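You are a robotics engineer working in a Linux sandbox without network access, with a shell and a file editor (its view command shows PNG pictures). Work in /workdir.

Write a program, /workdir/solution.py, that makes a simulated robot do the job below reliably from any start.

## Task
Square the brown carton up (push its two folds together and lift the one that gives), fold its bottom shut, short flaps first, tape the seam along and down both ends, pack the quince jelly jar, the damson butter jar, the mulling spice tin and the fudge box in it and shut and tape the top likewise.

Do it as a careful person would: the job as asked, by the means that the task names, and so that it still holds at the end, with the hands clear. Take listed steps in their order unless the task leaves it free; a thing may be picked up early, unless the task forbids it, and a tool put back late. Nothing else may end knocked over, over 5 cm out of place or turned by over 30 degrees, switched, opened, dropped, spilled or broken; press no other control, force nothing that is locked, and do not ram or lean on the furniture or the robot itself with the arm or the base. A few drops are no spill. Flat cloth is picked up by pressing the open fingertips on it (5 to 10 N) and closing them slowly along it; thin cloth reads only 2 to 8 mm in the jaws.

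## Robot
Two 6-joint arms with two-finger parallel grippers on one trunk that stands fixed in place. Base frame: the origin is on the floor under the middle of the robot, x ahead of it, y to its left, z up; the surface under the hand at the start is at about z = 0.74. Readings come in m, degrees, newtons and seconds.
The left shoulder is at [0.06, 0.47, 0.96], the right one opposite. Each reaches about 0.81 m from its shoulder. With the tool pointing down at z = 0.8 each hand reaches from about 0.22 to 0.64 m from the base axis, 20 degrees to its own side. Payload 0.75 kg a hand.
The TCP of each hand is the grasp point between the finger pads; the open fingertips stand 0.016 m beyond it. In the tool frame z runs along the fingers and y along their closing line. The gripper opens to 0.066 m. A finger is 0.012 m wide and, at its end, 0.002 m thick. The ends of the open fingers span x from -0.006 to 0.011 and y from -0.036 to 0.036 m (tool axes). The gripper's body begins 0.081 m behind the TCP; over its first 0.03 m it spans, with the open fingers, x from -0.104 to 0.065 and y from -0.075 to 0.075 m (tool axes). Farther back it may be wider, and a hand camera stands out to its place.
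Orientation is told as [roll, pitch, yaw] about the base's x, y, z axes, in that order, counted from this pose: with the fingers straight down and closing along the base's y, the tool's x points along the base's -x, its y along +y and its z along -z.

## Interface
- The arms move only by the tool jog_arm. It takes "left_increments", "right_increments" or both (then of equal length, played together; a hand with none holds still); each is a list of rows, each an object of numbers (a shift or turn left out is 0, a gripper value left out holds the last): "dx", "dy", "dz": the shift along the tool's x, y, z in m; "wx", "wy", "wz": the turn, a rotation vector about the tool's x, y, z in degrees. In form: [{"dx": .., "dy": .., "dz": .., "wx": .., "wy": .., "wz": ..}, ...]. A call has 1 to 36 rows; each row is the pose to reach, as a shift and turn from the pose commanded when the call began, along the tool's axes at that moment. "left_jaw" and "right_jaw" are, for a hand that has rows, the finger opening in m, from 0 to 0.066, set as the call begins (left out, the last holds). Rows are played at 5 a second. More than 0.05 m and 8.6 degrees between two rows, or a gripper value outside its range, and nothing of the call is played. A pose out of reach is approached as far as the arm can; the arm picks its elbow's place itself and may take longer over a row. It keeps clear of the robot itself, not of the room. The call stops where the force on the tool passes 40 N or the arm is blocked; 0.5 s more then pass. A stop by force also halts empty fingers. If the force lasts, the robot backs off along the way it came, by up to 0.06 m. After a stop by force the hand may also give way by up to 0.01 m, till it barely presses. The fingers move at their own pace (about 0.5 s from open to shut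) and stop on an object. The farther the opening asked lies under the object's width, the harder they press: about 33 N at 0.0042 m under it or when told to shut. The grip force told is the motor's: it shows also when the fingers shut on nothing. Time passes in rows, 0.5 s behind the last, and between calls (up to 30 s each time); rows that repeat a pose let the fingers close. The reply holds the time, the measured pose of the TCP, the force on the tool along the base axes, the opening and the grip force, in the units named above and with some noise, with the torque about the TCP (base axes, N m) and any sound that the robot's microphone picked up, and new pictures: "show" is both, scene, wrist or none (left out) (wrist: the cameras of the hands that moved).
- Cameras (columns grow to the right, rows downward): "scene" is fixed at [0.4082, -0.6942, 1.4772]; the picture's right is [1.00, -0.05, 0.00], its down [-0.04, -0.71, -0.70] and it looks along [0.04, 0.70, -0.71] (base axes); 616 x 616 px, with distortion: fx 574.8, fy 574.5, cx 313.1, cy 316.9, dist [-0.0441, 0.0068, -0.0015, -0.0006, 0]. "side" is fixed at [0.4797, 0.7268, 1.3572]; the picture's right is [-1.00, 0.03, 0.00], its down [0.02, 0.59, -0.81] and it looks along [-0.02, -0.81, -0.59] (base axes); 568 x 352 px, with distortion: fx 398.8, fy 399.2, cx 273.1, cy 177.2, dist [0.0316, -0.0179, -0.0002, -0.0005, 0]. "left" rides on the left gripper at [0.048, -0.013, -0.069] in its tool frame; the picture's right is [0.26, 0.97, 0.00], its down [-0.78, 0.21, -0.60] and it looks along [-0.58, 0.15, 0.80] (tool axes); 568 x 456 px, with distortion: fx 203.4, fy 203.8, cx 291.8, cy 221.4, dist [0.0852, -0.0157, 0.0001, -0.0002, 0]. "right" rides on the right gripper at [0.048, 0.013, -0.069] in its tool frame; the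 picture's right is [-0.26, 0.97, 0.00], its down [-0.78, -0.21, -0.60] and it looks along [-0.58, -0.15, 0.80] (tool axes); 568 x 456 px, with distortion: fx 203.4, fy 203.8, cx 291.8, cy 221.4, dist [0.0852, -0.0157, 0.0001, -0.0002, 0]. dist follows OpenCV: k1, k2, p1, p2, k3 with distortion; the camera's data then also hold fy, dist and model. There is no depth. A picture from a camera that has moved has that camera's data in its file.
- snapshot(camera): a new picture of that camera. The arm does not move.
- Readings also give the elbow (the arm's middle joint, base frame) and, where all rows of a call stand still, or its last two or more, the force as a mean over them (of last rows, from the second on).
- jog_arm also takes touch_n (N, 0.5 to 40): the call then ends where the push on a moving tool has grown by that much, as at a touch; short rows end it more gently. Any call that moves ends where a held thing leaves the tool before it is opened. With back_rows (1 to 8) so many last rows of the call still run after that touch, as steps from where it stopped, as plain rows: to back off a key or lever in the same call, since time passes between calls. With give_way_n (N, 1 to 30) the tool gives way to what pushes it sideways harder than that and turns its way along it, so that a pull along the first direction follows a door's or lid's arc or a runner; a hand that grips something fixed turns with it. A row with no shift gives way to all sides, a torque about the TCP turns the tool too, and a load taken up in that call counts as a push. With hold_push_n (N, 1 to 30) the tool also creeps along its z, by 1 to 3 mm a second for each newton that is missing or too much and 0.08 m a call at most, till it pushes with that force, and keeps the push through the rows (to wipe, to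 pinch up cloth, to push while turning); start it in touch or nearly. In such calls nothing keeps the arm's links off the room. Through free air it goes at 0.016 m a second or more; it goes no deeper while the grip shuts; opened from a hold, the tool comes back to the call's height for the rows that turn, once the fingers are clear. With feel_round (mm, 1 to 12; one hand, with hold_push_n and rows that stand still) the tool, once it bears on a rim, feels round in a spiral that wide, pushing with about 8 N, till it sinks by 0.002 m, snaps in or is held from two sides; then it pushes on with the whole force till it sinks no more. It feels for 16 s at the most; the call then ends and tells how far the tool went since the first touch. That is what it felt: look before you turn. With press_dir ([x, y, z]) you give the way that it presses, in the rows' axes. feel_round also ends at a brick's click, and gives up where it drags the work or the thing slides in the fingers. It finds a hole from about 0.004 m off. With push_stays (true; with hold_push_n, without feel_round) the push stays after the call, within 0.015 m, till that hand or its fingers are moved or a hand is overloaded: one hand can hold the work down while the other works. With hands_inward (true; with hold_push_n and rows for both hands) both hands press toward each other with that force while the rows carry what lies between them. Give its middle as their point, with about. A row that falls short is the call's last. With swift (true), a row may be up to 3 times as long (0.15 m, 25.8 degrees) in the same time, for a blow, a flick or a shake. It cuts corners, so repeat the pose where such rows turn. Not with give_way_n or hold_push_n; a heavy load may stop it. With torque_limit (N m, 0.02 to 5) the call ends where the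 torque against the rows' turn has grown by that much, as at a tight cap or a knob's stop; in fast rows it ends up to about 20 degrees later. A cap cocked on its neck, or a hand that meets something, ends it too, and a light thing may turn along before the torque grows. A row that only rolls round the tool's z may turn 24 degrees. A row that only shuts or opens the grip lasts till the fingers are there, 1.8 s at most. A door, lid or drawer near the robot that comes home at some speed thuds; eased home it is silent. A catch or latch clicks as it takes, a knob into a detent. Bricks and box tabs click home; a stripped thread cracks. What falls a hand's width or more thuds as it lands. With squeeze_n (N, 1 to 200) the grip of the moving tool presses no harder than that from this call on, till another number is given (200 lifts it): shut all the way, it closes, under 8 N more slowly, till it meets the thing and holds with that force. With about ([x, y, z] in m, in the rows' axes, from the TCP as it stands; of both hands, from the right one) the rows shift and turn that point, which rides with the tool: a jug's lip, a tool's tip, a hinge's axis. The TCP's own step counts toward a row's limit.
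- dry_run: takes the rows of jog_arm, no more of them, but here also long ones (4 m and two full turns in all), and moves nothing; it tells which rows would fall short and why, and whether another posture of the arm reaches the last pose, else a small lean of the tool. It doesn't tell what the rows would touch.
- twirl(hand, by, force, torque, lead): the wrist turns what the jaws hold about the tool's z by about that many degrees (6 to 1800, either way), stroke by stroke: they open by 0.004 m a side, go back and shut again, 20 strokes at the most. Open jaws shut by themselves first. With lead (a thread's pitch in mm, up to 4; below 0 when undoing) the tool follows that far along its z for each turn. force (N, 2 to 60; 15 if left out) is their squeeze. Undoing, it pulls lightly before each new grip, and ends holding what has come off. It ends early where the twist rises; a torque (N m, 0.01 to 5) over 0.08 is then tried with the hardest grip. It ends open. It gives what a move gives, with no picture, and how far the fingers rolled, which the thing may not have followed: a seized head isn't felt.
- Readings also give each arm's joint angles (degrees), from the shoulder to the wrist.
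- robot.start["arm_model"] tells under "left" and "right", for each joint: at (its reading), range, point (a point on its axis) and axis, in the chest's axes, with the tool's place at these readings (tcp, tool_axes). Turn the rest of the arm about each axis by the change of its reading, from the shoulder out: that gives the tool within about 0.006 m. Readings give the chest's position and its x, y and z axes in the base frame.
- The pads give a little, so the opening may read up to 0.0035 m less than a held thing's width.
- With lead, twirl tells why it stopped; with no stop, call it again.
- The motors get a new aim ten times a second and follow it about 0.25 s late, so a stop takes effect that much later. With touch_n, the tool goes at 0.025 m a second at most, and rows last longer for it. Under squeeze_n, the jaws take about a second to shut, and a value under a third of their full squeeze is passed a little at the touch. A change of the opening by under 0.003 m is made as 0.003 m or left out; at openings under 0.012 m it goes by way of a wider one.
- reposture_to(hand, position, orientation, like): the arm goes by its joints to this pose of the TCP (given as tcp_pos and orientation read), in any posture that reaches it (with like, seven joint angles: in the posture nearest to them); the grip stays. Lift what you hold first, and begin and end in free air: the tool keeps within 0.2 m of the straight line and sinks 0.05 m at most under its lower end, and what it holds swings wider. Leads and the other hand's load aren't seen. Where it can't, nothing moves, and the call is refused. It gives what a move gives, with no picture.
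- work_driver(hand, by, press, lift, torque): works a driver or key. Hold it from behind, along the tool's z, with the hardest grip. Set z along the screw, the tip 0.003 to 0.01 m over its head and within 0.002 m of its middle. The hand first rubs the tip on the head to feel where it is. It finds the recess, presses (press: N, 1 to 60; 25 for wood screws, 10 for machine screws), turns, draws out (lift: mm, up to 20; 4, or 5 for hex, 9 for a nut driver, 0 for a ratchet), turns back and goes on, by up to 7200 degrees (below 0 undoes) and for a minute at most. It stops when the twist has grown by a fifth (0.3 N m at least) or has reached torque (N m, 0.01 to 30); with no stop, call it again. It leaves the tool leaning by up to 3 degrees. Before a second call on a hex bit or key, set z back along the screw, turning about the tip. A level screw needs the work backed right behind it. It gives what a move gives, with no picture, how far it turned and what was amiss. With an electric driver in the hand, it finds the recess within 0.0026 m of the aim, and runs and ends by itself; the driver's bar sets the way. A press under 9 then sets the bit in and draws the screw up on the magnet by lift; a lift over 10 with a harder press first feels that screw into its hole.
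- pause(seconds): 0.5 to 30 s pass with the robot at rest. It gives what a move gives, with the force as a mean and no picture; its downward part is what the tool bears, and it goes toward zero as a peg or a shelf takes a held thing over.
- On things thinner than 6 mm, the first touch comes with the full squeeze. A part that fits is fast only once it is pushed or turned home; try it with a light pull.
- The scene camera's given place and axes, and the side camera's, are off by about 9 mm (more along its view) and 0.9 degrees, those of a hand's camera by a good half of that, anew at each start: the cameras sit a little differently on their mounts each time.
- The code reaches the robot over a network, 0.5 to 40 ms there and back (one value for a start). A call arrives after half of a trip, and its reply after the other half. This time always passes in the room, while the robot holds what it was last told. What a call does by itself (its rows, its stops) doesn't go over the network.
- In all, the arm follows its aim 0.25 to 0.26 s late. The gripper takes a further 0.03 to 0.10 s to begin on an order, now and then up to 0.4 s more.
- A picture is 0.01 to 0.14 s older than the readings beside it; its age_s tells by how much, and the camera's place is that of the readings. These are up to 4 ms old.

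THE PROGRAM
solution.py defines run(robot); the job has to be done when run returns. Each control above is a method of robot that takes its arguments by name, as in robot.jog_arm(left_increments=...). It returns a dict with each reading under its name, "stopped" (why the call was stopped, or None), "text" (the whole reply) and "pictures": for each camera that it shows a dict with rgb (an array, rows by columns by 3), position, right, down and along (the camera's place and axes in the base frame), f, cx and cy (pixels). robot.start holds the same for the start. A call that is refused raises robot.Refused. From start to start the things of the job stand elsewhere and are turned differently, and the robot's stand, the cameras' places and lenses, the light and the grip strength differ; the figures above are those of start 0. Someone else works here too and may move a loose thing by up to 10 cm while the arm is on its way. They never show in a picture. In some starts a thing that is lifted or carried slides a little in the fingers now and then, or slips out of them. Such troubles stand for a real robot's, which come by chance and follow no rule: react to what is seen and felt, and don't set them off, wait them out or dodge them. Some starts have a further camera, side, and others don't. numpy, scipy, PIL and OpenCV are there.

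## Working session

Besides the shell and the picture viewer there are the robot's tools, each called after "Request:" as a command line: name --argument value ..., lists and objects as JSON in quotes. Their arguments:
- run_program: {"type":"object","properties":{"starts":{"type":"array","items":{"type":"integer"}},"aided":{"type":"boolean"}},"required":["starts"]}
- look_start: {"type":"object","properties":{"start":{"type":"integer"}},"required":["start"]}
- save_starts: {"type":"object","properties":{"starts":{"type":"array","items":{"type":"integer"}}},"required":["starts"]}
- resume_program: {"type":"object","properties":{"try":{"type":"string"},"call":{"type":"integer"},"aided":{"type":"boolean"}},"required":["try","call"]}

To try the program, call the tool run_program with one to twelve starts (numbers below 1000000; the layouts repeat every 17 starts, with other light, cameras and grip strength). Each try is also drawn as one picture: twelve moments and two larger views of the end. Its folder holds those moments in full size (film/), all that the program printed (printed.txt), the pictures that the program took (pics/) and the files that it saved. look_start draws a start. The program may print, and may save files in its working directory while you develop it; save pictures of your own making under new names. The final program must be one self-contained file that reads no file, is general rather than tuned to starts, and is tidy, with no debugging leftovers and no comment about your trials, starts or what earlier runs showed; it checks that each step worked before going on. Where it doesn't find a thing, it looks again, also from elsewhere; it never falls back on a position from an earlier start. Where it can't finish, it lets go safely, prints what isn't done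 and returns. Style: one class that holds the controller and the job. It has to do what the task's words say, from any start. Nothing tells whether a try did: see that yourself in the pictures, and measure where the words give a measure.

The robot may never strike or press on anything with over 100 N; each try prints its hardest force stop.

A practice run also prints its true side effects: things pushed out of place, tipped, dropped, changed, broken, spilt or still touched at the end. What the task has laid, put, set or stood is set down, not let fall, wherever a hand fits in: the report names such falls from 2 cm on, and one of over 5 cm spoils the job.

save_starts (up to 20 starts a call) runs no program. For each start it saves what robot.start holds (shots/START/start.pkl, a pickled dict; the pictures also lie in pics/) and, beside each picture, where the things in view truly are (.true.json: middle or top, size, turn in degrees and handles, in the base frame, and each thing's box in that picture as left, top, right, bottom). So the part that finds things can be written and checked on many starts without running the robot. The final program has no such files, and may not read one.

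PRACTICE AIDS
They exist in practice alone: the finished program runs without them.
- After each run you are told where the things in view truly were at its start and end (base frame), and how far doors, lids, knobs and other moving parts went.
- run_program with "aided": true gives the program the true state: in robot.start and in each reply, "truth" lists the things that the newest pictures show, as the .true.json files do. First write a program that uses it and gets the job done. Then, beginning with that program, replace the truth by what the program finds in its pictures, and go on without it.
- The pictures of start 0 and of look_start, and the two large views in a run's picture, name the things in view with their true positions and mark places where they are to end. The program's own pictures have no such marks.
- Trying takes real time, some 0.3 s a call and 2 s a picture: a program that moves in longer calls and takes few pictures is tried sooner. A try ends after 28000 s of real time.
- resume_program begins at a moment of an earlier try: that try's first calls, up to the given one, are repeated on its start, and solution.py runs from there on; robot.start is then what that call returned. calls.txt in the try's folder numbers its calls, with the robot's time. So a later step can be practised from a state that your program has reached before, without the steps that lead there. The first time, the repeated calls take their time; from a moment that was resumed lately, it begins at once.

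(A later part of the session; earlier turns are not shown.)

Request:
run_program --starts '[512,513,514,515,516,517,518,519,520,521,522,523]' --aided false

```text
start 512: the program ran to its end; ended at 663 s after 543 calls; force stops 0; side effects: none; picture: runs/084_start512/film.png
truly, at the start (base frame, m): quince jelly jar middle [0.487, 0.152, 0.784], turned 154.0 degrees; brown carton inside top [0.425, -0.19, 0.818], turned -90.0 degrees; damson butter jar middle [0.41, 0.199, 0.784], turned 154.0 degrees; mulling spice tin middle [0.54, 0.237, 0.773], turned 140.0 degrees; fudge box middle [0.463, 0.284, 0.766], turned 151.0 degrees; brown carton left bottom flap middle [0.385, -0.155, 0.748], turned to 0.0 degrees (shut 90.0, open 0.0); brown carton front bottom flap middle [0.381, -0.19, 0.742], turned to 0.0 degrees (shut 90.0, open 0.0); brown carton left wall middle [0.47, -0.155, 0.748], turned to 2.0 degrees (shut 90.0, open 0.0); preserves board middle [0.475, 0.218, 0.744], turned 148.0 degrees; brown carton back bottom flap middle [0.381, -0.34, 0.751], turned to 0.0 degrees (shut 90.0, open 0.0); brown carton right bottom flap middle [0.385, -0.375, 0.744], turned to -0.0 degrees (shut 90.0, open 0.0); brown carton back wall middle [0.47, -0.34, 0.751], turned to 178.0 degrees (shut 90.0, open 0.0); brown carton left top flap middle [0.555, -0.155, 0.748], turned to 0.0 degrees (shut 90.0, open 0.0)
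truly, at the end (base frame, m): brown carton middle [0.349, -0.184, 0.792], turned 143.0 degrees; brown carton right top flap middle [0.335, -0.077, 0.839], turned to 90.0 degrees (shut 90.0, open 0.0); brown carton left top flap middle [0.453, -0.166, 0.839], turned to 90.0 degrees (shut 90.0, open 0.0); brown carton right wall middle [0.305, -0.055, 0.792], turned to 89.0 degrees (shut 90.0, open 0.0); preserves board middle [0.475, 0.218, 0.744], turned 148.0 degrees; brown carton left wall middle [0.484, -0.188, 0.792], turned to 89.0 degrees (shut 90.0, open 0.0); brown carton back top flap middle [0.416, -0.09, 0.843], turned to 90.3 degrees (shut 90.0, open 0.0); brown carton front top flap middle [0.372, -0.153, 0.843], turned to 90.3 degrees (shut 90.0, open 0.0); brown carton back wall middle [0.439, -0.059, 0.792], turned to 91.0 degrees (shut 90.0, open 0.0); red tape gun middle [0.531, -0.605, 0.769], turned -9.0 degrees; carton leaflet middle [0.793, -0.142, 0.873], turned -73.0 degrees
truly, parts that move: brown carton left bottom flap turns from 90 (shut) to 0 (open) degrees: 0 at the start, 0 to 105.2 on the way, 89.7 at the end; brown carton front bottom flap turns from 90 (shut) to 0 (open) degrees: 0 at the start, -5.6 to 90.3 on the way, 90 at the end; brown carton left wall turns from 90 (shut) to 0 (open) degrees: 2 at the start, 2 to 135 on the way, 89 at the end; brown carton back bottom flap turns from 90 (shut) to 0 (open) degrees: 0 at the start, 0 to 90.3 on the way, 90 at the end; brown carton right bottom flap turns from 90 (shut) to 0 (open) degrees: -0 at the start, -0 to 108.1 on the way, 89.7 at the end; brown carton back wall turns from 90 (shut) to 0 (open) degrees: 178 at the start, 45 to 178 on the way, 91 at the end; brown carton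 left top flap turns from 90 (shut) to 0 (open) degrees: 0 at the start, -1.7 to 101.6 on the way, 90 at the end; brown carton right wall turns from 90 (shut) to 0 (open) degrees: 2 at the start, 2 to 135 on the way, 89 at the end
The carton is packed, shut and taped.

start 513: the program ran to its end; ended at 634 s after 532 calls; force stops 0; side effects: none; picture: runs/084_start513/film.png
truly, at the start (base frame, m): brown carton middle [0.37, -0.19, 0.742], turned -90.0 degrees; quince jelly jar middle [0.373, 0.185, 0.784], turned 82.0 degrees; brown carton inside top [0.325, -0.19, 0.818], turned -90.0 degrees; damson butter jar middle [0.395, 0.272, 0.784], turned 82.0 degrees; mulling spice tin middle [0.47, 0.161, 0.773], turned 68.0 degrees; fudge box middle [0.492, 0.248, 0.766], turned 79.0 degrees; brown carton left wall middle [0.37, -0.155, 0.748], turned to 2.0 degrees (shut 90.0, open 0.0); brown carton left bottom flap middle [0.285, -0.155, 0.748], turned to 0.0 degrees (shut 90.0, open 0.0); brown carton front bottom flap middle [0.281, -0.19, 0.742], turned to 0.0 degrees (shut 90.0, open 0.0); brown carton left top flap middle [0.455, -0.155, 0.748], turned to 0.0 degrees (shut 90.0, open 0.0); brown carton front top flap middle [0.459, -0.19, 0.742], turned to 0.0 degrees (shut 90.0, open 0.0); brown carton back wall middle [0.37, -0.34, 0.751], turned to 178.0 degrees (shut 90.0, open 0.0); brown carton back bottom flap middle [0.281, -0.34, 0.751], turned to 0.0 degrees (shut 90.0, open 0.0); brown carton back top flap middle [0.459, -0.34, 0.751], turned to 0.0 degrees (shut 90.0, open 0.0); brown carton right wall middle [0.37, -0.375, 0.744], turned to 2.0 degrees (shut 90.0, open 0.0); brown carton right bottom flap middle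 [0.285, -0.375, 0.744], turned to -0.0 degrees (shut 90.0, open 0.0)
truly, at the end (base frame, m): brown carton middle [0.346, -0.22, 0.792], turned 148.0 degrees; brown carton left top flap middle [0.448, -0.194, 0.839], turned to 90.0 degrees (shut 90.0, open 0.0); brown carton right top flap middle [0.323, -0.115, 0.839], turned to 90.0 degrees (shut 90.0, open 0.0); brown carton left wall middle [0.481, -0.214, 0.792], turned to 89.1 degrees (shut 90.0, open 0.0); brown carton right wall middle [0.291, -0.095, 0.792], turned to 89.1 degrees (shut 90.0, open 0.0); brown carton front top flap middle [0.366, -0.188, 0.843], turned to 90.3 degrees (shut 90.0, open 0.0); brown carton back top flap middle [0.405, -0.121, 0.843], turned to 90.3 degrees (shut 90.0, open 0.0); preserves board middle [0.432, 0.216, 0.744], turned 76.0 degrees; brown carton back wall middle [0.425, -0.089, 0.792], turned to 90.9 degrees (shut 90.0, open 0.0); red tape gun middle [0.436, -0.636, 0.769], turned -5.0 degrees; brown carton front bottom flap middle [0.366, -0.188, 0.742], turned to 90.0 degrees (shut 90.0, open 0.0); carton leaflet middle [0.688, -0.175, 0.873], turned -90.0 degrees
truly, parts that move: brown carton left wall turns from 90 (shut) to 0 (open) degrees: 2 at the start, 2 to 135 on the way, 89.1 at the end; brown carton left bottom flap turns from 90 (shut) to 0 (open) degrees: 0 at the start, 0 to 107.3 on the way, 89.7 at the end; brown carton front bottom flap turns from 90 (shut) to 0 (open) degrees: 0 at the start, -6.4 to 90.3 on the way, 90 at the end; brown carton left top flap turns from 90 (shut) to 0 (open) degrees: 0 at the start, -1.7 to 102.3 on the way, 90 at the end; brown carton front top flap turns from 90 (shut) to 0 (open) degrees: 0 at the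 start, -112.8 to 90.3 on the way, 90.3 at the end; brown carton back wall turns from 90 (shut) to 0 (open) degrees: 178 at the start, 45 to 178 on the way, 90.9 at the end; brown carton back bottom flap turns from 90 (shut) to 0 (open) degrees: 0 at the start, -1.5 to 90.3 on the way, 90 at the end; brown carton back top flap turns from 90 (shut) to 0 (open) degrees: 0 at the start, -106.7 to 90.3 on the way, 90.3 at the end
The carton is packed, shut and taped.

start 514: the program ran to its end; ended at 608 s after 521 calls; force stops 0; side effects: none; picture: runs/084_start514/film.png
truly, at the start (base frame, m): brown carton middle [0.37, -0.04, 0.742], turned -90.0 degrees; quince jelly jar middle [0.446, 0.358, 0.784], turned -79.0 degrees; brown carton inside top [0.325, -0.04, 0.818], turned -90.0 degrees; damson butter jar middle [0.453, 0.268, 0.784], turned -79.0 degrees; mulling spice tin middle [0.347, 0.35, 0.773], turned -93.0 degrees; fudge box middle [0.354, 0.26, 0.766], turned -82.0 degrees; brown carton left wall middle [0.37, -0.005, 0.748], turned to 2.0 degrees (shut 90.0, open 0.0); brown carton left bottom flap middle [0.285, -0.005, 0.748], turned to 0.0 degrees (shut 90.0, open 0.0); brown carton front bottom flap middle [0.281, -0.04, 0.742], turned to 0.0 degrees (shut 90.0, open 0.0); brown carton left top flap middle [0.455, -0.005, 0.748], turned to 0.0 degrees (shut 90.0, open 0.0); brown carton front top flap middle [0.459, -0.04, 0.742], turned to 0.0 degrees (shut 90.0, open 0.0); brown carton back wall middle [0.37, -0.19, 0.751], turned to 178.0 degrees (shut 90.0, open 0.0); brown carton back bottom flap middle [0.281, -0.19, 0.751], turned to 0.0 degrees (shut 90.0, open 0.0); brown carton back top flap middle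 [0.459, -0.19, 0.751], turned to 0.0 degrees (shut 90.0, open 0.0); preserves board middle [0.4, 0.309, 0.744], turned -85.0 degrees; carton leaflet middle [0.696, -0.008, 0.873], turned -107.0 degrees
truly, at the end (base frame, m): brown carton middle [0.342, -0.218, 0.792], turned 145.0 degrees; red tape gun middle [0.448, -0.453, 0.769], turned 17.0 degrees; brown carton right top flap middle [0.324, -0.111, 0.839], turned to 90.0 degrees (shut 90.0, open 0.0); brown carton left top flap middle [0.444, -0.196, 0.839], turned to 90.0 degrees (shut 90.0, open 0.0); brown carton right wall middle [0.292, -0.09, 0.792], turned to 88.3 degrees (shut 90.0, open 0.0); brown carton left wall middle [0.476, -0.217, 0.792], turned to 88.3 degrees (shut 90.0, open 0.0); brown carton back top flap middle [0.404, -0.121, 0.843], turned to 90.3 degrees (shut 90.0, open 0.0); brown carton front top flap middle [0.363, -0.187, 0.843], turned to 90.3 degrees (shut 90.0, open 0.0); brown carton back wall middle [0.426, -0.089, 0.792], turned to 91.7 degrees (shut 90.0, open 0.0); preserves board middle [0.4, 0.309, 0.744], turned -85.0 degrees; carton leaflet middle [0.696, -0.008, 0.873], turned -107.0 degrees
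truly, parts that move: brown carton left wall turns from 90 (shut) to 0 (open) degrees: 2 at the start, 2 to 135 on the way, 88.3 at the end; brown carton left bottom flap turns from 90 (shut) to 0 (open) degrees: 0 at the start, 0 to 104.6 on the way, 89.7 at the end; brown carton front bottom flap turns from 90 (shut) to 0 (open) degrees: 0 at the start, -5 to 90.3 on the way, 90 at the end; brown carton left top flap turns from 90 (shut) to 0 (open) degrees: 0 at the start, -2.1 to 101.2 on the way, 90 at the end; brown carton front top flap turns from 90 (shut) to 0 (open) degrees: 0 at the start, -111.7 to 90.3 on the way, 90.3 at the end; brown carton back wall turns from 90 (shut) to 0 (open) degrees: 178 at the start, 45 to 178 on the way, 91.7 at the end; brown carton back bottom flap turns from 90 (shut) to 0 (open) degrees: 0 at the start, -1.5 to 90.3 on the way, 90 at the end; brown carton back top flap turns from 90 (shut) to 0 (open) degrees: 0 at the start, -107.1 to 90.3 on the way, 90.3 at the end
The carton is packed, shut and taped.

start 515: the program ran to its end; ended at 625 s after 533 calls; force stops 0; side effects: none; picture: runs/084_start515/film.png
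truly, at the start (base frame, m): brown carton middle [0.42, -0.14, 0.742], turned -90.0 degrees; quince jelly jar middle [0.538, 0.287, 0.784], turned -96.0 degrees; brown carton inside top [0.375, -0.14, 0.818], turned -90.0 degrees; damson butter jar middle [0.519, 0.199, 0.784], turned -96.0 degrees; mulling spice tin middle [0.44, 0.308, 0.773], turned -110.0 degrees; fudge box middle [0.422, 0.22, 0.766], turned -99.0 degrees; brown carton left bottom flap middle [0.335, -0.105, 0.748], turned to 0.0 degrees (shut 90.0, open 0.0); brown carton front bottom flap middle [0.331, -0.14, 0.742], turned to 0.0 degrees (shut 90.0, open 0.0); brown carton left wall middle [0.42, -0.105, 0.748], turned to 2.0 degrees (shut 90.0, open 0.0); brown carton back bottom flap middle [0.331, -0.29, 0.751], turned to 0.0 degrees (shut 90.0, open 0.0); brown carton back wall middle [0.42, -0.29, 0.751], turned to 178.0 degrees (shut 90.0, open 0.0); brown carton left top flap middle [0.505, -0.105, 0.748], turned to 0.0 degrees (shut 90.0, open 0.0); brown carton front top flap middle [0.509, -0.14, 0.742], turned to 0.0 degrees (shut 90.0, open 0.0); brown carton back top flap middle [0.509, -0.29, 0.751], turned to 0.0 degrees (shut 90.0, open 0.0); preserves board middle [0.48, 0.254, 0.744], turned -102.0 degrees
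truly, at the end (base frame, m): brown carton middle [0.337, -0.216, 0.792], turned 149.0 degrees; red tape gun middle [0.466, -0.514, 0.769], turned 3.0 degrees; brown carton left top flap middle [0.439, -0.188, 0.839], turned to 90.0 degrees (shut 90.0, open 0.0); brown carton right top flap middle [0.313, -0.112, 0.839], turned to 90.0 degrees (shut 90.0, open 0.0); brown carton left wall middle [0.472, -0.208, 0.792], turned to 89.8 degrees (shut 90.0, open 0.0); brown carton right wall middle [0.28, -0.092, 0.792], turned to 89.8 degrees (shut 90.0, open 0.0); brown carton front top flap middle [0.356, -0.183, 0.843], turned to 90.2 degrees (shut 90.0, open 0.0); brown carton back top flap middle [0.396, -0.117, 0.843], turned to 90.3 degrees (shut 90.0, open 0.0); brown carton back wall middle [0.416, -0.084, 0.792], turned to 90.2 degrees (shut 90.0, open 0.0); preserves board middle [0.48, 0.254, 0.744], turned -102.0 degrees; carton leaflet middle [0.747, -0.111, 0.873], turned -108.0 degrees
truly, parts that move: brown carton left bottom flap turns from 90 (shut) to 0 (open) degrees: 0 at the start, 0 to 104.1 on the way, 89.7 at the end; brown carton front bottom flap turns from 90 (shut) to 0 (open) degrees: 0 at the start, -5.8 to 90.3 on the way, 89.5 at the end; brown carton left wall turns from 90 (shut) to 0 (open) degrees: 2 at the start, 2 to 135 on the way, 89.8 at the end; brown carton back bottom flap turns from 90 (shut) to 0 (open) degrees: 0 at the start, -2.1 to 90.3 on the way, 90 at the end; brown carton back wall turns from 90 (shut) to 0 (open) degrees: 178 at the start, 45 to 178 on the way, 90.2 at the end; brown carton left top flap turns from 90 (shut) to 0 (open) degrees: 0 at the start, -3.2 to 100.6 on the way, 90 at the end; brown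 carton front top flap turns from 90 (shut) to 0 (open) degrees: 0 at the start, -111 to 90.3 on the way, 90.2 at the end; brown carton back top flap turns from 90 (shut) to 0 (open) degrees: 0 at the start, -106.9 to 90.3 on the way, 90.3 at the end
The carton is packed, shut and taped.

start 516: the program ran to its end; ended at 622 s after 553 calls; force stops 0; side effects: none; picture: runs/084_start516/film.png
truly, at the start (base frame, m): brown carton middle [0.37, -0.14, 0.742], turned -90.0 degrees; quince jelly jar middle [0.354, 0.187, 0.784], turned -173.0 degrees; brown carton inside top [0.325, -0.14, 0.818], turned -90.0 degrees; damson butter jar middle [0.264, 0.185, 0.784], turned -173.0 degrees; mulling spice tin middle [0.352, 0.287, 0.773], turned 173.0 degrees; fudge box middle [0.262, 0.285, 0.766], turned -176.0 degrees; preserves board middle [0.308, 0.236, 0.744], turned -179.0 degrees; brown carton left wall middle [0.37, -0.105, 0.748], turned to 2.0 degrees (shut 90.0, open 0.0); brown carton left bottom flap middle [0.285, -0.105, 0.748], turned to 0.0 degrees (shut 90.0, open 0.0); brown carton front bottom flap middle [0.281, -0.14, 0.742], turned to 0.0 degrees (shut 90.0, open 0.0); brown carton left top flap middle [0.455, -0.105, 0.748], turned to 0.0 degrees (shut 90.0, open 0.0); brown carton front top flap middle [0.459, -0.14, 0.742], turned to 0.0 degrees (shut 90.0, open 0.0); brown carton back wall middle [0.37, -0.29, 0.751], turned to 178.0 degrees (shut 90.0, open 0.0); brown carton back bottom flap middle [0.281, -0.29, 0.751], turned to 0.0 degrees (shut 90.0, open 0.0); brown carton back top flap middle [0.459, -0.29, 0.751], turned to 0.0 degrees (shut 90.0, open 0.0); brown carton right wall middle [0.37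, -0.325, 0.744], turned to 2.0 degrees (shut 90.0, open 0.0)
truly, at the end (base frame, m): brown carton middle [0.348, -0.216, 0.792], turned 146.0 degrees; brown carton right top flap middle [0.329, -0.11, 0.839], turned to 90.0 degrees (shut 90.0, open 0.0); brown carton left top flap middle [0.45, -0.194, 0.839], turned to 90.0 degrees (shut 90.0, open 0.0); red tape gun middle [0.472, -0.562, 0.769], turned -24.0 degrees; preserves board middle [0.308, 0.236, 0.744], turned -179.0 degrees; brown carton right wall middle [0.297, -0.089, 0.792], turned to 88.9 degrees (shut 90.0, open 0.0); brown carton left wall middle [0.482, -0.214, 0.792], turned to 88.9 degrees (shut 90.0, open 0.0); brown carton back top flap middle [0.41, -0.119, 0.843], turned to 90.3 degrees (shut 90.0, open 0.0); brown carton front top flap middle [0.369, -0.185, 0.843], turned to 90.3 degrees (shut 90.0, open 0.0); brown carton back wall middle [0.432, -0.087, 0.792], turned to 91.1 degrees (shut 90.0, open 0.0); carton leaflet middle [0.7, -0.109, 0.873], turned -77.0 degrees
truly, parts that move: brown carton left wall turns from 90 (shut) to 0 (open) degrees: 2 at the start, 2 to 135 on the way, 88.9 at the end; brown carton left bottom flap turns from 90 (shut) to 0 (open) degrees: 0 at the start, 0 to 106.1 on the way, 89.7 at the end; brown carton front bottom flap turns from 90 (shut) to 0 (open) degrees: 0 at the start, -5 to 90.3 on the way, 90 at the end; brown carton left top flap turns from 90 (shut) to 0 (open) degrees: 0 at the start, -2.4 to 100.2 on the way, 90 at the end; brown carton front top flap turns from 90 (shut) to 0 (open) degrees: 0 at the start, -113 to 90.3 on the way, 90.3 at the end; brown carton back wall turns from 90 (shut) to 0 (open) degrees: 178 at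 the start, 45 to 178 on the way, 91.1 at the end; brown carton back bottom flap turns from 90 (shut) to 0 (open) degrees: 0 at the start, -0.8 to 90.3 on the way, 90 at the end; brown carton back top flap turns from 90 (shut) to 0 (open) degrees: 0 at the start, -108.5 to 90.3 on the way, 90.3 at the end
Trying again, as the quince jar slipped out of the fingers
The carton is packed, shut and taped.

start 517: the program ran to its end; ended at 623 s after 566 calls; force stops 0; side effects: none; picture: runs/084_start517/film.png
truly, at the start (base frame, m): brown carton middle [0.47, -0.09, 0.742], turned -90.0 degrees; quince jelly jar middle [0.573, 0.348, 0.784], turned -101.0 degrees; brown carton inside top [0.425, -0.09, 0.818], turned -90.0 degrees; damson butter jar middle [0.547, 0.262, 0.784], turned -101.0 degrees; mulling spice tin middle [0.477, 0.376, 0.773], turned -115.0 degrees; fudge box middle [0.452, 0.29, 0.766], turned -104.0 degrees; brown carton left bottom flap middle [0.385, -0.055, 0.748], turned to 0.0 degrees (shut 90.0, open 0.0); preserves board middle [0.512, 0.319, 0.744], turned -107.0 degrees; brown carton front bottom flap middle [0.381, -0.09, 0.742], turned to 0.0 degrees (shut 90.0, open 0.0); brown carton left wall middle [0.47, -0.055, 0.748], turned to 2.0 degrees (shut 90.0, open 0.0); brown carton back bottom flap middle [0.381, -0.24, 0.751], turned to 0.0 degrees (shut 90.0, open 0.0); brown carton right bottom flap middle [0.385, -0.275, 0.744], turned to -0.0 degrees (shut 90.0, open 0.0); brown carton back wall middle [0.47, -0.24, 0.751], turned to 178.0 degrees (shut 90.0, open 0.0); brown carton left top flap middle [0.555, -0.055, 0.748], turned to 0.0 degrees (shut 90.0, open 0.0); brown carton front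 top flap middle [0.559, -0.09, 0.742], turned to 0.0 degrees (shut 90.0, open 0.0); brown carton right wall middle [0.47, -0.275, 0.744], turned to 2.0 degrees (shut 90.0, open 0.0)
truly, at the end (base frame, m): brown carton middle [0.356, -0.186, 0.792], turned 146.0 degrees; red tape gun middle [0.522, -0.441, 0.769], turned -12.0 degrees; brown carton right top flap middle [0.336, -0.079, 0.839], turned to 90.0 degrees (shut 90.0, open 0.0); brown carton left top flap middle [0.457, -0.163, 0.839], turned to 90.0 degrees (shut 90.0, open 0.0); brown carton right wall middle [0.304, -0.058, 0.792], turned to 88.2 degrees (shut 90.0, open 0.0); brown carton left wall middle [0.49, -0.183, 0.792], turned to 88.2 degrees (shut 90.0, open 0.0); brown carton back top flap middle [0.416, -0.087, 0.843], turned to 90.3 degrees (shut 90.0, open 0.0); brown carton front top flap middle [0.377, -0.154, 0.843], turned to 90.0 degrees (shut 90.0, open 0.0); brown carton back wall middle [0.438, -0.056, 0.792], turned to 91.8 degrees (shut 90.0, open 0.0); preserves board middle [0.512, 0.319, 0.744], turned -107.0 degrees
truly, parts that move: brown carton left bottom flap turns from 90 (shut) to 0 (open) degrees: 0 at the start, 0 to 104.7 on the way, 89.7 at the end; brown carton front bottom flap turns from 90 (shut) to 0 (open) degrees: 0 at the start, -4.7 to 90.3 on the way, 89.8 at the end; brown carton left wall turns from 90 (shut) to 0 (open) degrees: 2 at the start, 2 to 135 on the way, 88.2 at the end; brown carton back bottom flap turns from 90 (shut) to 0 (open) degrees: 0 at the start, -1.5 to 90.3 on the way, 89.9 at the end; brown carton right bottom flap turns from 90 (shut) to 0 (open) degrees: -0 at the start, -0 to 106 on the way, 89.7 at the end; brown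 carton back wall turns from 90 (shut) to 0 (open) degrees: 178 at the start, 45 to 178 on the way, 91.8 at the end; brown carton left top flap turns from 90 (shut) to 0 (open) degrees: 0 at the start, -1 to 100.5 on the way, 90 at the end; brown carton front top flap turns from 90 (shut) to 0 (open) degrees: 0 at the start, -111.9 to 90.3 on the way, 90 at the end
Trying again, as the fudge box slipped out of the fingers
Trying again, as the spice tin is no longer under the hand
The carton is packed, shut and taped.

start 518: the program ran to its end; ended at 664 s after 547 calls; force stops 0; side effects: none; picture: runs/084_start518/film.png
truly, at the start (base frame, m): brown carton middle [0.42, -0.14, 0.742], turned -90.0 degrees; quince jelly jar middle [0.514, 0.244, 0.784], turned -85.0 degrees; brown carton inside top [0.375, -0.14, 0.818], turned -90.0 degrees; damson butter jar middle [0.512, 0.154, 0.784], turned -85.0 degrees; mulling spice tin middle [0.414, 0.245, 0.773], turned -99.0 degrees; fudge box middle [0.412, 0.155, 0.766], turned -88.0 degrees; brown carton left bottom flap middle [0.335, -0.105, 0.748], turned to 0.0 degrees (shut 90.0, open 0.0); brown carton front bottom flap middle [0.331, -0.14, 0.742], turned to 0.0 degrees (shut 90.0, open 0.0); brown carton left wall middle [0.42, -0.105, 0.748], turned to 2.0 degrees (shut 90.0, open 0.0); brown carton left top flap middle [0.505, -0.105, 0.748], turned to 0.0 degrees (shut 90.0, open 0.0); brown carton back bottom flap middle [0.331, -0.29, 0.751], turned to 0.0 degrees (shut 90.0, open 0.0); brown carton front top flap middle [0.509, -0.14, 0.742], turned to 0.0 degrees (shut 90.0, open 0.0); brown carton back wall middle [0.42, -0.29, 0.751], turned to 178.0 degrees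 (shut 90.0, open 0.0); brown carton back top flap middle [0.509, -0.29, 0.751], turned to 0.0 degrees (shut 90.0, open 0.0); preserves board middle [0.463, 0.2, 0.744], turned -91.0 degrees
truly, at the end (base frame, m): brown carton middle [0.347, -0.219, 0.792], turned 146.0 degrees; brown carton left top flap middle [0.448, -0.196, 0.839], turned to 90.0 degrees (shut 90.0, open 0.0); brown carton right top flap middle [0.327, -0.112, 0.839], turned to 90.0 degrees (shut 90.0, open 0.0); brown carton left wall middle [0.481, -0.216, 0.792], turned to 88.3 degrees (shut 90.0, open 0.0); red tape gun middle [0.51, -0.579, 0.769], turned -7.0 degrees; brown carton right wall middle [0.295, -0.091, 0.792], turned to 88.3 degrees (shut 90.0, open 0.0); brown carton front top flap middle [0.368, -0.187, 0.843], turned to 89.5 degrees (shut 90.0, open 0.0); brown carton back top flap middle [0.407, -0.121, 0.843], turned to 90.3 degrees (shut 90.0, open 0.0); preserves board middle [0.463, 0.2, 0.744], turned -91.0 degrees; brown carton back wall middle [0.429, -0.089, 0.792], turned to 91.7 degrees (shut 90.0, open 0.0); carton leaflet middle [0.764, -0.188, 0.873], turned -90.0 degrees
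truly, parts that move: brown carton left bottom flap turns from 90 (shut) to 0 (open) degrees: 0 at the start, 0 to 105.2 on the way, 89.7 at the end; brown carton front bottom flap turns from 90 (shut) to 0 (open) degrees: 0 at the start, -4.8 to 90.3 on the way, 90 at the end; brown carton left wall turns from 90 (shut) to 0 (open) degrees: 2 at the start, 2 to 135 on the way, 88.3 at the end; brown carton left top flap turns from 90 (shut) to 0 (open) degrees: 0 at the start, -2.1 to 101.8 on the way, 90 at the end; brown carton back bottom flap turns from 90 (shut) to 0 (open) degrees: 0 at the start, -1.5 to 90.3 on the way, 90 at the end; brown carton front top flap turns from 90 (shut) to 0 (open) degrees: 0 at the start, -111.1 to 90.3 on the way, 89.5 at the end; brown carton back wall turns from 90 (shut) to 0 (open) degrees: 178 at the start, 45 to 178 on the way, 91.7 at the end; brown carton back top flap turns from 90 (shut) to 0 (open) degrees: 0 at the start, -108.6 to 90.3 on the way, 90.3 at the end
The carton is packed, shut and taped.

start 519: the program ran to its end; ended at 642 s after 548 calls; force stops 0; side effects: none; picture: runs/084_start519/film.png
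truly, at the start (base frame, m): brown carton middle [0.37, -0.19, 0.742], turned -90.0 degrees; quince jelly jar middle [0.327, 0.146, 0.784], turned 99.0 degrees; brown carton inside top [0.325, -0.19, 0.818], turned -90.0 degrees; damson butter jar middle [0.322, 0.236, 0.784], turned 99.0 degrees; mulling spice tin middle [0.427, 0.152, 0.773], turned 85.0 degrees; fudge box middle [0.422, 0.242, 0.766], turned 96.0 degrees; preserves board middle [0.375, 0.194, 0.744], turned 93.0 degrees; brown carton left bottom flap middle [0.285, -0.155, 0.748], turned to 0.0 degrees (shut 90.0, open 0.0); brown carton front bottom flap middle [0.281, -0.19, 0.742], turned to 0.0 degrees (shut 90.0, open 0.0); brown carton left wall middle [0.37, -0.155, 0.748], turned to 2.0 degrees (shut 90.0, open 0.0); brown carton left top flap middle [0.455, -0.155, 0.748], turned to 0.0 degrees (shut 90.0, open 0.0); brown carton front top flap middle [0.459, -0.19, 0.742], turned to 0.0 degrees (shut 90.0, open 0.0); brown carton back bottom flap middle [0.281, -0.34, 0.751], turned to 0.0 degrees (shut 90.0, open 0.0); brown carton back wall middle [0.37, -0.34, 0.751], turned to 178.0 degrees (shut 90.0, open 0.0); brown carton right bottom flap middle [0.285, -0.375, 0.744], turned to -0.0 degrees (shut 90.0, open 0.0); brown carton right wall middle [0.37, -0.375, 0.744], turned to 2.0 degrees (shut 90.0, open 0.0)
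truly, at the end (base frame, m): brown carton middle [0.349, -0.203, 0.792], turned 145.0 degrees; preserves board middle [0.375, 0.194, 0.744], turned 93.0 degrees; brown carton right top flap middle [0.332, -0.097, 0.839], turned to 90.0 degrees (shut 90.0, open 0.0); brown carton left top flap middle [0.452, -0.182, 0.839], turned to 90.0 degrees (shut 90.0, open 0.0); brown carton right wall middle [0.3, -0.075, 0.792], turned to 89.2 degrees (shut 90.0, open 0.0); brown carton left wall middle [0.484, -0.203, 0.792], turned to 89.2 degrees (shut 90.0, open 0.0); brown carton back top flap middle [0.413, -0.107, 0.843], turned to 90.3 degrees (shut 90.0, open 0.0); brown carton front top flap middle [0.371, -0.172, 0.843], turned to 90.3 degrees (shut 90.0, open 0.0); brown carton back wall middle [0.435, -0.076, 0.792], turned to 90.8 degrees (shut 90.0, open 0.0); red tape gun middle [0.425, -0.628, 0.769], turned 17.0 degrees; carton leaflet middle [0.71, -0.264, 0.873], turned -80.0 degrees
truly, parts that move: brown carton left bottom flap turns from 90 (shut) to 0 (open) degrees: 0 at the start, 0 to 105.9 on the way, 89.7 at the end; brown carton front bottom flap turns from 90 (shut) to 0 (open) degrees: 0 at the start, -5.3 to 90.3 on the way, 90 at the end; brown carton left wall turns from 90 (shut) to 0 (open) degrees: 2 at the start, 2 to 135 on the way, 89.2 at the end; brown carton left top flap turns from 90 (shut) to 0 (open) degrees: 0 at the start, -2.1 to 103.6 on the way, 90 at the end; brown carton front top flap turns from 90 (shut) to 0 (open) degrees: 0 at the start, -111.2 to 90.3 on the way, 90.3 at the end; brown carton back bottom flap turns from 90 (shut) to 0 (open) degrees: 0 at the start, -0.7 to 90.3 on the way, 90 at the end; brown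 carton back wall turns from 90 (shut) to 0 (open) degrees: 178 at the start, 45 to 178 on the way, 90.8 at the end; brown carton right bottom flap turns from 90 (shut) to 0 (open) degrees: -0 at the start, -0 to 107.7 on the way, 89.7 at the end
The carton is packed, shut and taped.

start 520: the program ran to its end; ended at 653 s after 547 calls; force stops 0; side effects: none; picture: runs/084_start520/film.png
truly, at the start (base frame, m): brown carton middle [0.37, -0.24, 0.742], turned -90.0 degrees; quince jelly jar middle [0.421, 0.183, 0.784], turned -115.0 degrees; brown carton inside top [0.325, -0.24, 0.818], turned -90.0 degrees; damson butter jar middle [0.375, 0.106, 0.784], turned -115.0 degrees; mulling spice tin middle [0.335, 0.234, 0.773], turned -129.0 degrees; fudge box middle [0.289, 0.157, 0.766], turned -118.0 degrees; preserves board middle [0.355, 0.17, 0.744], turned -121.0 degrees; brown carton left bottom flap middle [0.285, -0.205, 0.748], turned to 0.0 degrees (shut 90.0, open 0.0); brown carton left wall middle [0.37, -0.205, 0.748], turned to 2.0 degrees (shut 90.0, open 0.0); brown carton front bottom flap middle [0.281, -0.24, 0.742], turned to 0.0 degrees (shut 90.0, open 0.0); brown carton left top flap middle [0.455, -0.205, 0.748], turned to 0.0 degrees (shut 90.0, open 0.0); brown carton front top flap middle [0.459, -0.24, 0.742], turned to 0.0 degrees (shut 90.0, open 0.0); brown carton back bottom flap middle [0.281, -0.39, 0.751], turned to 0.0 degrees (shut 90.0, open 0.0); brown carton back wall middle [0.37, -0.39, 0.751], turned to 178.0 degrees (shut 90.0, open 0.0); brown carton right bottom flap middle [0.285, -0.425, 0.744], turned to -0.0 degrees (shut 90.0, open 0.0); brown carton back top flap middle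 [0.459, -0.39, 0.751], turned to 0.0 degrees (shut 90.0, open 0.0)
truly, at the end (base frame, m): brown carton middle [0.345, -0.228, 0.793], turned 148.0 degrees; preserves board middle [0.355, 0.17, 0.744], turned -121.0 degrees; brown carton right top flap middle [0.324, -0.124, 0.839], turned to 90.0 degrees (shut 90.0, open 0.0); brown carton left top flap middle [0.448, -0.202, 0.839], turned to 90.0 degrees (shut 90.0, open 0.0); brown carton right wall middle [0.292, -0.103, 0.792], turned to 89.9 degrees (shut 90.0, open 0.0); brown carton left wall middle [0.481, -0.223, 0.792], turned to 89.9 degrees (shut 90.0, open 0.0); brown carton back top flap middle [0.407, -0.13, 0.843], turned to 90.3 degrees (shut 90.0, open 0.0); brown carton front top flap middle [0.365, -0.196, 0.843], turned to 90.3 degrees (shut 90.0, open 0.0); brown carton back wall middle [0.427, -0.098, 0.792], turned to 90.1 degrees (shut 90.0, open 0.0); carton leaflet middle [0.713, -0.296, 0.873], turned -81.0 degrees; red tape gun middle [0.448, -0.67, 0.769], turned -18.0 degrees
truly, parts that move: brown carton left bottom flap turns from 90 (shut) to 0 (open) degrees: 0 at the start, 0 to 105.7 on the way, 89.7 at the end; brown carton left wall turns from 90 (shut) to 0 (open) degrees: 2 at the start, 2 to 135 on the way, 89.9 at the end; brown carton front bottom flap turns from 90 (shut) to 0 (open) degrees: 0 at the start, -6.3 to 90.3 on the way, 89.1 at the end; brown carton left top flap turns from 90 (shut) to 0 (open) degrees: 0 at the start, -2.1 to 103.7 on the way, 90 at the end; brown carton front top flap turns from 90 (shut) to 0 (open) degrees: 0 at the start, -111.7 to 90.3 on the way, 90.3 at the end; brown carton back bottom flap turns from 90 (shut) to 0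 (open) degrees: 0 at the start, -0.1 to 90.3 on the way, 90 at the end; brown carton back wall turns from 90 (shut) to 0 (open) degrees: 178 at the start, 45 to 178 on the way, 90.1 at the end; brown carton right bottom flap turns from 90 (shut) to 0 (open) degrees: -0 at the start, -0 to 107.3 on the way, 89.7 at the end
The carton is packed, shut and taped.

start 521: the program ran to its end; ended at 604 s after 508 calls; force stops 0; side effects: none; picture: runs/084_start521/film.png
truly, at the start (base frame, m): brown carton middle [0.42, -0.04, 0.742], turned -90.0 degrees; quince jelly jar middle [0.421, 0.304, 0.784], turned 176.0 degrees; brown carton inside top [0.375, -0.04, 0.818], turned -90.0 degrees; damson butter jar middle [0.333, 0.32, 0.784], turned 176.0 degrees; mulling spice tin middle [0.439, 0.402, 0.773], turned 162.0 degrees; fudge box middle [0.351, 0.418, 0.766], turned 173.0 degrees; brown carton left bottom flap middle [0.335, -0.005, 0.748], turned to 0.0 degrees (shut 90.0, open 0.0); brown carton left wall middle [0.42, -0.005, 0.748], turned to 2.0 degrees (shut 90.0, open 0.0); brown carton front bottom flap middle [0.331, -0.04, 0.742], turned to 0.0 degrees (shut 90.0, open 0.0); brown carton left top flap middle [0.505, -0.005, 0.748], turned to 0.0 degrees (shut 90.0, open 0.0); brown carton front top flap middle [0.509, -0.04, 0.742], turned to 0.0 degrees (shut 90.0, open 0.0); brown carton back bottom flap middle [0.331, -0.19, 0.751], turned to 0.0 degrees (shut 90.0, open 0.0); brown carton back wall middle [0.42, -0.19, 0.751], turned to 178.0 degrees (shut 90.0, open 0.0); preserves board middle [0.386, 0.361, 0.744], turned 170.0 degrees; brown carton right bottom flap middle [0.335, -0.225, 0.744], turned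 to -0.0 degrees (shut 90.0, open 0.0); brown carton right wall middle [0.42, -0.225, 0.744], turned to 2.0 degrees (shut 90.0, open 0.0)
truly, at the end (base frame, m): brown carton middle [0.349, -0.216, 0.793], turned 148.0 degrees; red tape gun middle [0.458, -0.388, 0.769], turned -6.0 degrees; brown carton right top flap middle [0.327, -0.111, 0.839], turned to 90.0 degrees (shut 90.0, open 0.0); brown carton left top flap middle [0.451, -0.19, 0.839], turned to 90.0 degrees (shut 90.0, open 0.0); brown carton right wall middle [0.294, -0.091, 0.792], turned to 89.3 degrees (shut 90.0, open 0.0); brown carton left wall middle [0.484, -0.21, 0.792], turned to 89.3 degrees (shut 90.0, open 0.0); brown carton back top flap middle [0.409, -0.117, 0.843], turned to 90.3 degrees (shut 90.0, open 0.0); brown carton front top flap middle [0.369, -0.184, 0.844], turned to 89.4 degrees (shut 90.0, open 0.0); brown carton back wall middle [0.429, -0.085, 0.792], turned to 90.7 degrees (shut 90.0, open 0.0); preserves board middle [0.386, 0.361, 0.744], turned 170.0 degrees
truly, parts that move: brown carton left bottom flap turns from 90 (shut) to 0 (open) degrees: 0 at the start, 0 to 105.5 on the way, 89.7 at the end; brown carton left wall turns from 90 (shut) to 0 (open) degrees: 2 at the start, 2 to 135 on the way, 89.3 at the end; brown carton front bottom flap turns from 90 (shut) to 0 (open) degrees: 0 at the start, -5.6 to 90.3 on the way, 89.1 at the end; brown carton left top flap turns from 90 (shut) to 0 (open) degrees: 0 at the start, -3 to 101.7 on the way, 90 at the end; brown carton front top flap turns from 90 (shut) to 0 (open) degrees: 0 at the start, -110.5 to 90.3 on the way, 89.4 at the end; brown carton back bottom flap turns from 90 (shut) to 0 (open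) degrees: 0 at the start, -1.5 to 90.3 on the way, 90 at the end; brown carton back wall turns from 90 (shut) to 0 (open) degrees: 178 at the start, 45 to 178 on the way, 90.7 at the end; brown carton right bottom flap turns from 90 (shut) to 0 (open) degrees: -0 at the start, -0 to 106.3 on the way, 89.7 at the end
The carton is packed, shut and taped.

start 522: the program ran to its end; ended at 523 s after 504 calls; force stops 0; side effects: damson jar was dropped, not set down; damson butter jar was let fall 10 cm into its place; picture: runs/084_start522/film.png
truly, at the start (base frame, m): brown carton middle [0.37, -0.19, 0.742], turned -90.0 degrees; quince jelly jar middle [0.354, 0.142, 0.784], turned 107.0 degrees; brown carton inside top [0.325, -0.19, 0.818], turned -90.0 degrees; damson butter jar middle [0.336, 0.23, 0.784], turned 107.0 degrees; mulling spice tin middle [0.452, 0.161, 0.773], turned 93.0 degrees; fudge box middle [0.434, 0.25, 0.766], turned 104.0 degrees; brown carton left bottom flap middle [0.285, -0.155, 0.748], turned to 0.0 degrees (shut 90.0, open 0.0); brown carton front bottom flap middle [0.281, -0.19, 0.742], turned to 0.0 degrees (shut 90.0, open 0.0); brown carton left wall middle [0.37, -0.155, 0.748], turned to 2.0 degrees (shut 90.0, open 0.0); preserves board middle [0.394, 0.196, 0.744], turned 101.0 degrees; brown carton left top flap middle [0.455, -0.155, 0.748], turned to 0.0 degrees (shut 90.0, open 0.0); brown carton front top flap middle [0.459, -0.19, 0.742], turned to 0.0 degrees (shut 90.0, open 0.0); brown carton back bottom flap middle [0.281, -0.34, 0.751], turned to 0.0 degrees (shut 90.0, open 0.0); brown carton back wall middle [0.37, -0.34, 0.751], turned to 178.0 degrees (shut 90.0, open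 0.0); brown carton right bottom flap middle [0.285, -0.375, 0.744], turned to -0.0 degrees (shut 90.0, open 0.0); brown carton right wall middle [0.37, -0.375, 0.744], turned to 2.0 degrees (shut 90.0, open 0.0)
truly, at the end (base frame, m): brown carton middle [0.347, -0.125, 0.793], turned -180.0 degrees; quince jelly jar middle [0.342, -0.02, 0.78], turned 65.0 degrees; damson butter jar middle [0.38, 0.276, 0.775], turned 136.0 degrees; mulling spice tin middle [0.339, -0.084, 0.769], turned 45.0 degrees; fudge box middle [0.407, -0.064, 0.766], turned -2.0 degrees; brown carton front top flap middle [0.347, -0.156, 0.866], turned to -55.3 degrees (shut 90.0, open 0.0); preserves board middle [0.394, 0.196, 0.744], turned 101.0 degrees; brown carton left top flap middle [0.457, -0.048, 0.878], turned to 0.0 degrees (shut 90.0, open 0.0); brown carton back top flap middle [0.343, 0.06, 0.865], turned to -54.8 degrees (shut 90.0, open 0.0); brown carton right top flap middle [0.233, -0.049, 0.878], turned to -0.0 degrees (shut 90.0, open 0.0); brown carton front bottom flap middle [0.347, -0.088, 0.742], turned to 89.7 degrees (shut 90.0, open 0.0); brown carton left wall middle [0.457, -0.048, 0.793], turned to 88.5 degrees (shut 90.0, open 0.0); brown carton right wall middle [0.233, -0.049, 0.793], turned to 88.5 degrees (shut 90.0, open 0.0); brown carton back wall middle [0.343, 0.028, 0.792], turned to 91.5 degrees (shut 90.0, open 0.0); brown carton left bottom flap middle [0.419, -0.05, 0.746], turned to 89.9 degrees (shut 90.0, open 0.0); brown carton right bottom flap middle [0.271, -0.048, 0.746], turned to 89.9 degrees (shut 90.0, open 0.0)
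truly, parts that move: brown carton left bottom flap turns from 90 (shut) to 0 (open) degrees: 0 at the start, 0 to 106.9 on the way, 89.9 at the end; brown carton front bottom flap turns from 90 (shut) to 0 (open) degrees: 0 at the start, -5.6 to 90.3 on the way, 89.7 at the end; brown carton left wall turns from 90 (shut) to 0 (open) degrees: 2 at the start, 2 to 135 on the way, 88.5 at the end; brown carton left top flap turns from 90 (shut) to 0 (open) degrees: 0 at the start, 0 to 0 on the way, 0 at the end; brown carton front top flap turns from 90 (shut) to 0 (open) degrees: 0 at the start, -111.3 to 5.1 on the way, -55.3 at the end; brown carton back bottom flap turns from 90 (shut) to 0 (open) degrees: 0 at the start, -1.5 to 90.3 on the way, 90.2 at the end; brown carton back wall turns from 90 (shut) to 0 (open) degrees: 178 at the start, 45 to 178 on the way, 91.5 at the end; brown carton right bottom flap turns from 90 (shut) to 0 (open) degrees: -0 at the start, -0 to 108.6 on the way, 89.9 at the end
Trying again, as the spice tin slipped out of the fingers
Trying again, as the damson jar slipped out of the fingers
Trying again, as the damson jar is no longer under the hand
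Trying again, as the damson jar is no longer under the hand
Trying again, as the damson jar is not to be seen
Could not pack the damson jar, as the damson jar is not to be seen.
Not done: pack the damson jar, slide the carton, fold the top shut, fetch the tape gun, tape the seam, put the gun back, check the tape

start 523: the program ran to its end; ended at 685 s after 598 calls; force stops 0; side effects: none; picture: runs/084_start523/film.png
truly, at the start (base frame, m): brown carton middle [0.37, -0.24, 0.742], turned -90.0 degrees; quince jelly jar middle [0.508, 0.187, 0.784], turned -89.0 degrees; brown carton inside top [0.325, -0.24, 0.818], turned -90.0 degrees; damson butter jar middle [0.5, 0.097, 0.784], turned -89.0 degrees; mulling spice tin middle [0.409, 0.196, 0.773], turned -103.0 degrees; fudge box middle [0.401, 0.106, 0.766], turned -92.0 degrees; brown carton left bottom flap middle [0.285, -0.205, 0.748], turned to 0.0 degrees (shut 90.0, open 0.0); brown carton left wall middle [0.37, -0.205, 0.748], turned to 2.0 degrees (shut 90.0, open 0.0); brown carton front bottom flap middle [0.281, -0.24, 0.742], turned to 0.0 degrees (shut 90.0, open 0.0); brown carton left top flap middle [0.455, -0.205, 0.748], turned to 0.0 degrees (shut 90.0, open 0.0); brown carton front top flap middle [0.459, -0.24, 0.742], turned to 0.0 degrees (shut 90.0, open 0.0); brown carton back bottom flap middle [0.281, -0.39, 0.751], turned to 0.0 degrees (shut 90.0, open 0.0); brown carton back wall middle [0.37, -0.39, 0.751], turned to 178.0 degrees (shut 90.0, open 0.0); carton leaflet middle [0.636, -0.181, 0.873], turned -89.0 degrees; brown carton back top flap middle [0.459, -0.39, 0.751], turned to 0.0 degrees (shut 90.0, open 0.0)
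truly, at the end (base frame, m): brown carton middle [0.346, -0.209, 0.792], turned 146.0 degrees; brown carton left top flap middle [0.45, -0.186, 0.839], turned to 90.0 degrees (shut 90.0, open 0.0); brown carton right top flap middle [0.327, -0.103, 0.839], turned to 90.0 degrees (shut 90.0, open 0.0); brown carton left wall middle [0.482, -0.207, 0.792], turned to 89.7 degrees (shut 90.0, open 0.0); preserves board middle [0.455, 0.146, 0.744], turned -95.0 degrees; brown carton right wall middle [0.296, -0.082, 0.792], turned to 89.7 degrees (shut 90.0, open 0.0); brown carton front top flap middle [0.367, -0.177, 0.843], turned to 90.1 degrees (shut 90.0, open 0.0); brown carton back top flap middle [0.41, -0.112, 0.843], turned to 90.3 degrees (shut 90.0, open 0.0); brown carton back wall middle [0.431, -0.08, 0.792], turned to 90.3 degrees (shut 90.0, open 0.0); carton leaflet middle [0.64, -0.181, 0.873], turned -88.0 degrees; red tape gun middle [0.448, -0.67, 0.769], turned -11.0 degrees
truly, parts that move: brown carton left bottom flap turns from 90 (shut) to 0 (open) degrees: 0 at the start, 0 to 102.4 on the way, 89.7 at the end; brown carton left wall turns from 90 (shut) to 0 (open) degrees: 2 at the start, 2 to 135 on the way, 89.7 at the end; brown carton front bottom flap turns from 90 (shut) to 0 (open) degrees: 0 at the start, -5.9 to 90.3 on the way, 90 at the end; brown carton left top flap turns from 90 (shut) to 0 (open) degrees: 0 at the start, -2.1 to 102.3 on the way, 90 at the end; brown carton front top flap turns from 90 (shut) to 0 (open) degrees: 0 at the start, -109.6 to 90.3 on the way, 90.1 at the end; brown carton back bottom flap turns from 90 (shut) to 0 (open) degrees: 0 at the start, -1.5 to 90.3 on the way, 90 at the end; brown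 carton back wall turns from 90 (shut) to 0 (open) degrees: 178 at the start, 45 to 178 on the way, 90.3 at the end; brown carton back top flap turns from 90 (shut) to 0 (open) degrees: 0 at the start, -108.3 to 90.3 on the way, 90.3 at the end
Trying again, as the spice tin slipped out of the fingers
Trying again, as the damson jar slipped out of the fingers
The carton is packed, shut and taped.
```

```bash
cd /workdir/runs; ls 084_start522; head -c 1500 084_start522/calls.txt; echo; grep -n "" 084_start522/calls.txt | sed -n 395,470p | cut -c1-260
```

```text
calls.txt
film
film.png
pics
printed.txt
solution.py
1 2.9 s jog_arm
2 3.6 s reposture_to
3 4.4 s reposture_to
4 4.4 s snapshot
5 4.5 s snapshot
6 4.5 s snapshot
7 4.6 s snapshot
8 11.2 s jog_arm
9 11.2 s snapshot
10 11.3 s snapshot
11 11.3 s snapshot
12 12.5 s snapshot
13 12.6 s snapshot
14 16.9 s jog_arm
15 18.0 s jog_arm
16 18.8 s jog_arm
17 19.5 s jog_arm
18 20.2 s jog_arm
19 21.0 s jog_arm
20 22.5 s jog_arm
21 24.7 s jog_arm
22 24.7 s snapshot
23 24.8 s snapshot
24 24.8 s snapshot
25 24.8 s snapshot
26 27.7 s jog_arm
27 27.8 s snapshot
28 27.8 s snapshot
29 27.9 s snapshot
30 27.9 s snapshot
31 33.0 s jog_arm
32 33.7 s jog_arm
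33 34.5 s jog_arm
34 35.3 s jog_arm
35 36.0 s jog_arm
36 36.8 s jog_arm
37 37.5 s jog_arm
38 38.2 s jog_arm
39 39.2 s jog_arm
40 39.9 s jog_arm
41 40.7 s jog_arm
42 41.4 s jog_arm
43 42.1 s jog_arm
44 42.9 s jog_arm
45 46.0 s jog_arm
46 48.8 s jog_arm
47 52.5 s jog_arm
48 54.9 s jog_arm
49 55.6 s jog_arm
50 56.4 s jog_arm
51 57.1 s jog_arm
52 57.8 s jog_arm
53 58.6 s jog_arm
54 60.9 s jog_arm
55 62.2 s jog_arm
56 65.4 s jog_arm
57 65.4 s snapshot
58 65.5 s snapshot
59 65.5 s snapshot
60 65.6 s snapshot
61 69.2 s jog_arm
62 69.3 s snapshot
63 69.3 s snapshot
64 69.4 s snapshot
65 69.4 s snapshot
66 72.0 s jog_arm
67 73.7 s jog_arm
68 75.2 s jog_arm
69 76.4 s jog_arm
70 83.0 s jog_arm
71 84.8 s jog_arm
72 85.6 s jog_arm
73 86.9 s jog_arm
74 87.6 s jog_arm
75 88.9 s jog_arm
76 88.9 s snapshot
77 89.0 s snapshot
78 89.0 s snapshot
79 89.1 s snapshot
80 91.4 s jog_arm
81 92.9 s jog_arm
82 95.1 s jog_arm
8
395:395 452.1 s jog_arm
396:396 452.2 s snapshot
397:397 452.2 s snapshot
398:398 452.3 s snapshot
399:399 452.3 s snapshot
400:400 455.6 s jog_arm
401:401 457.0 s jog_arm
402:402 458.3 s jog_arm
403:403 460.3 s jog_arm
404:404 460.3 s snapshot
405:405 461.7 s jog_arm
406:406 461.7 s snapshot
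407:407 461.8 s snapshot
408:408 461.8 s snapshot
409:409 461.8 s snapshot
410:410 464.3 s jog_arm
411:411 464.3 s snapshot
412:412 464.4 s snapshot
413:413 464.4 s snapshot
414:414 465.2 s jog_arm
415:415 466.4 s jog_arm
416:416 466.4 s snapshot
417:417 467.1 s jog_arm
418:418 467.2 s snapshot
419:419 468.3 s jog_arm
420:420 469.1 s jog_arm
421:421 469.8 s jog_arm
422:422 470.6 s jog_arm
423:423 471.3 s jog_arm
424:424 472.0 s jog_arm
425:425 472.8 s jog_arm
426:426 474.5 s jog_arm
427:427 476.8 s jog_arm
428:428 477.6 s jog_arm
429:429 478.8 s jog_arm
430:430 479.7 s jog_arm
431:431 481.6 s jog_arm
432:432 482.4 s reposture_to
433:433 482.4 s snapshot
434:434 483.8 s jog_arm
435:435 483.8 s snapshot
436:436 483.9 s snapshot
437:437 483.9 s snapshot
438:438 485.7 s jog_arm
439:439 485.8 s snapshot
440:440 485.8 s snapshot
441:441 485.9 s snapshot
442:442 486.9 s jog_arm
443:443 486.9 s snapshot
444:444 486.9 s snapshot
445:445 487.0 s snapshot
446:446 488.0 s jog_arm
447:447 488.8 s jog_arm
448:448 489.9 s jog_arm
449:449 489.9 s snapshot
450:450 490.7 s jog_arm
451:451 490.7 s snapshot
452:452 491.9 s jog_arm
453:453 493.4 s jog_arm
454:454 495.2 s jog_arm
455:455 495.2 s snapshot
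456:456 496.6 s jog_arm
457:457 496.6 s snapshot
458:458 496.6 s snapshot
459:459 496.7 s snapshot
460:460 498.3 s jog_arm
461:461 498.3 s snapshot
462:462 498.4 s snapshot
463:463 498.4 s snapshot
464:464 499.2 s jog_arm
465:465 500.4 s jog_arm
466:466 500.4 s snapshot
467:467 501.6 s jog_arm
468:468 502.9 s jog_arm
469:469 504.8 s jog_arm
470:470 504.8 s snapshot
```

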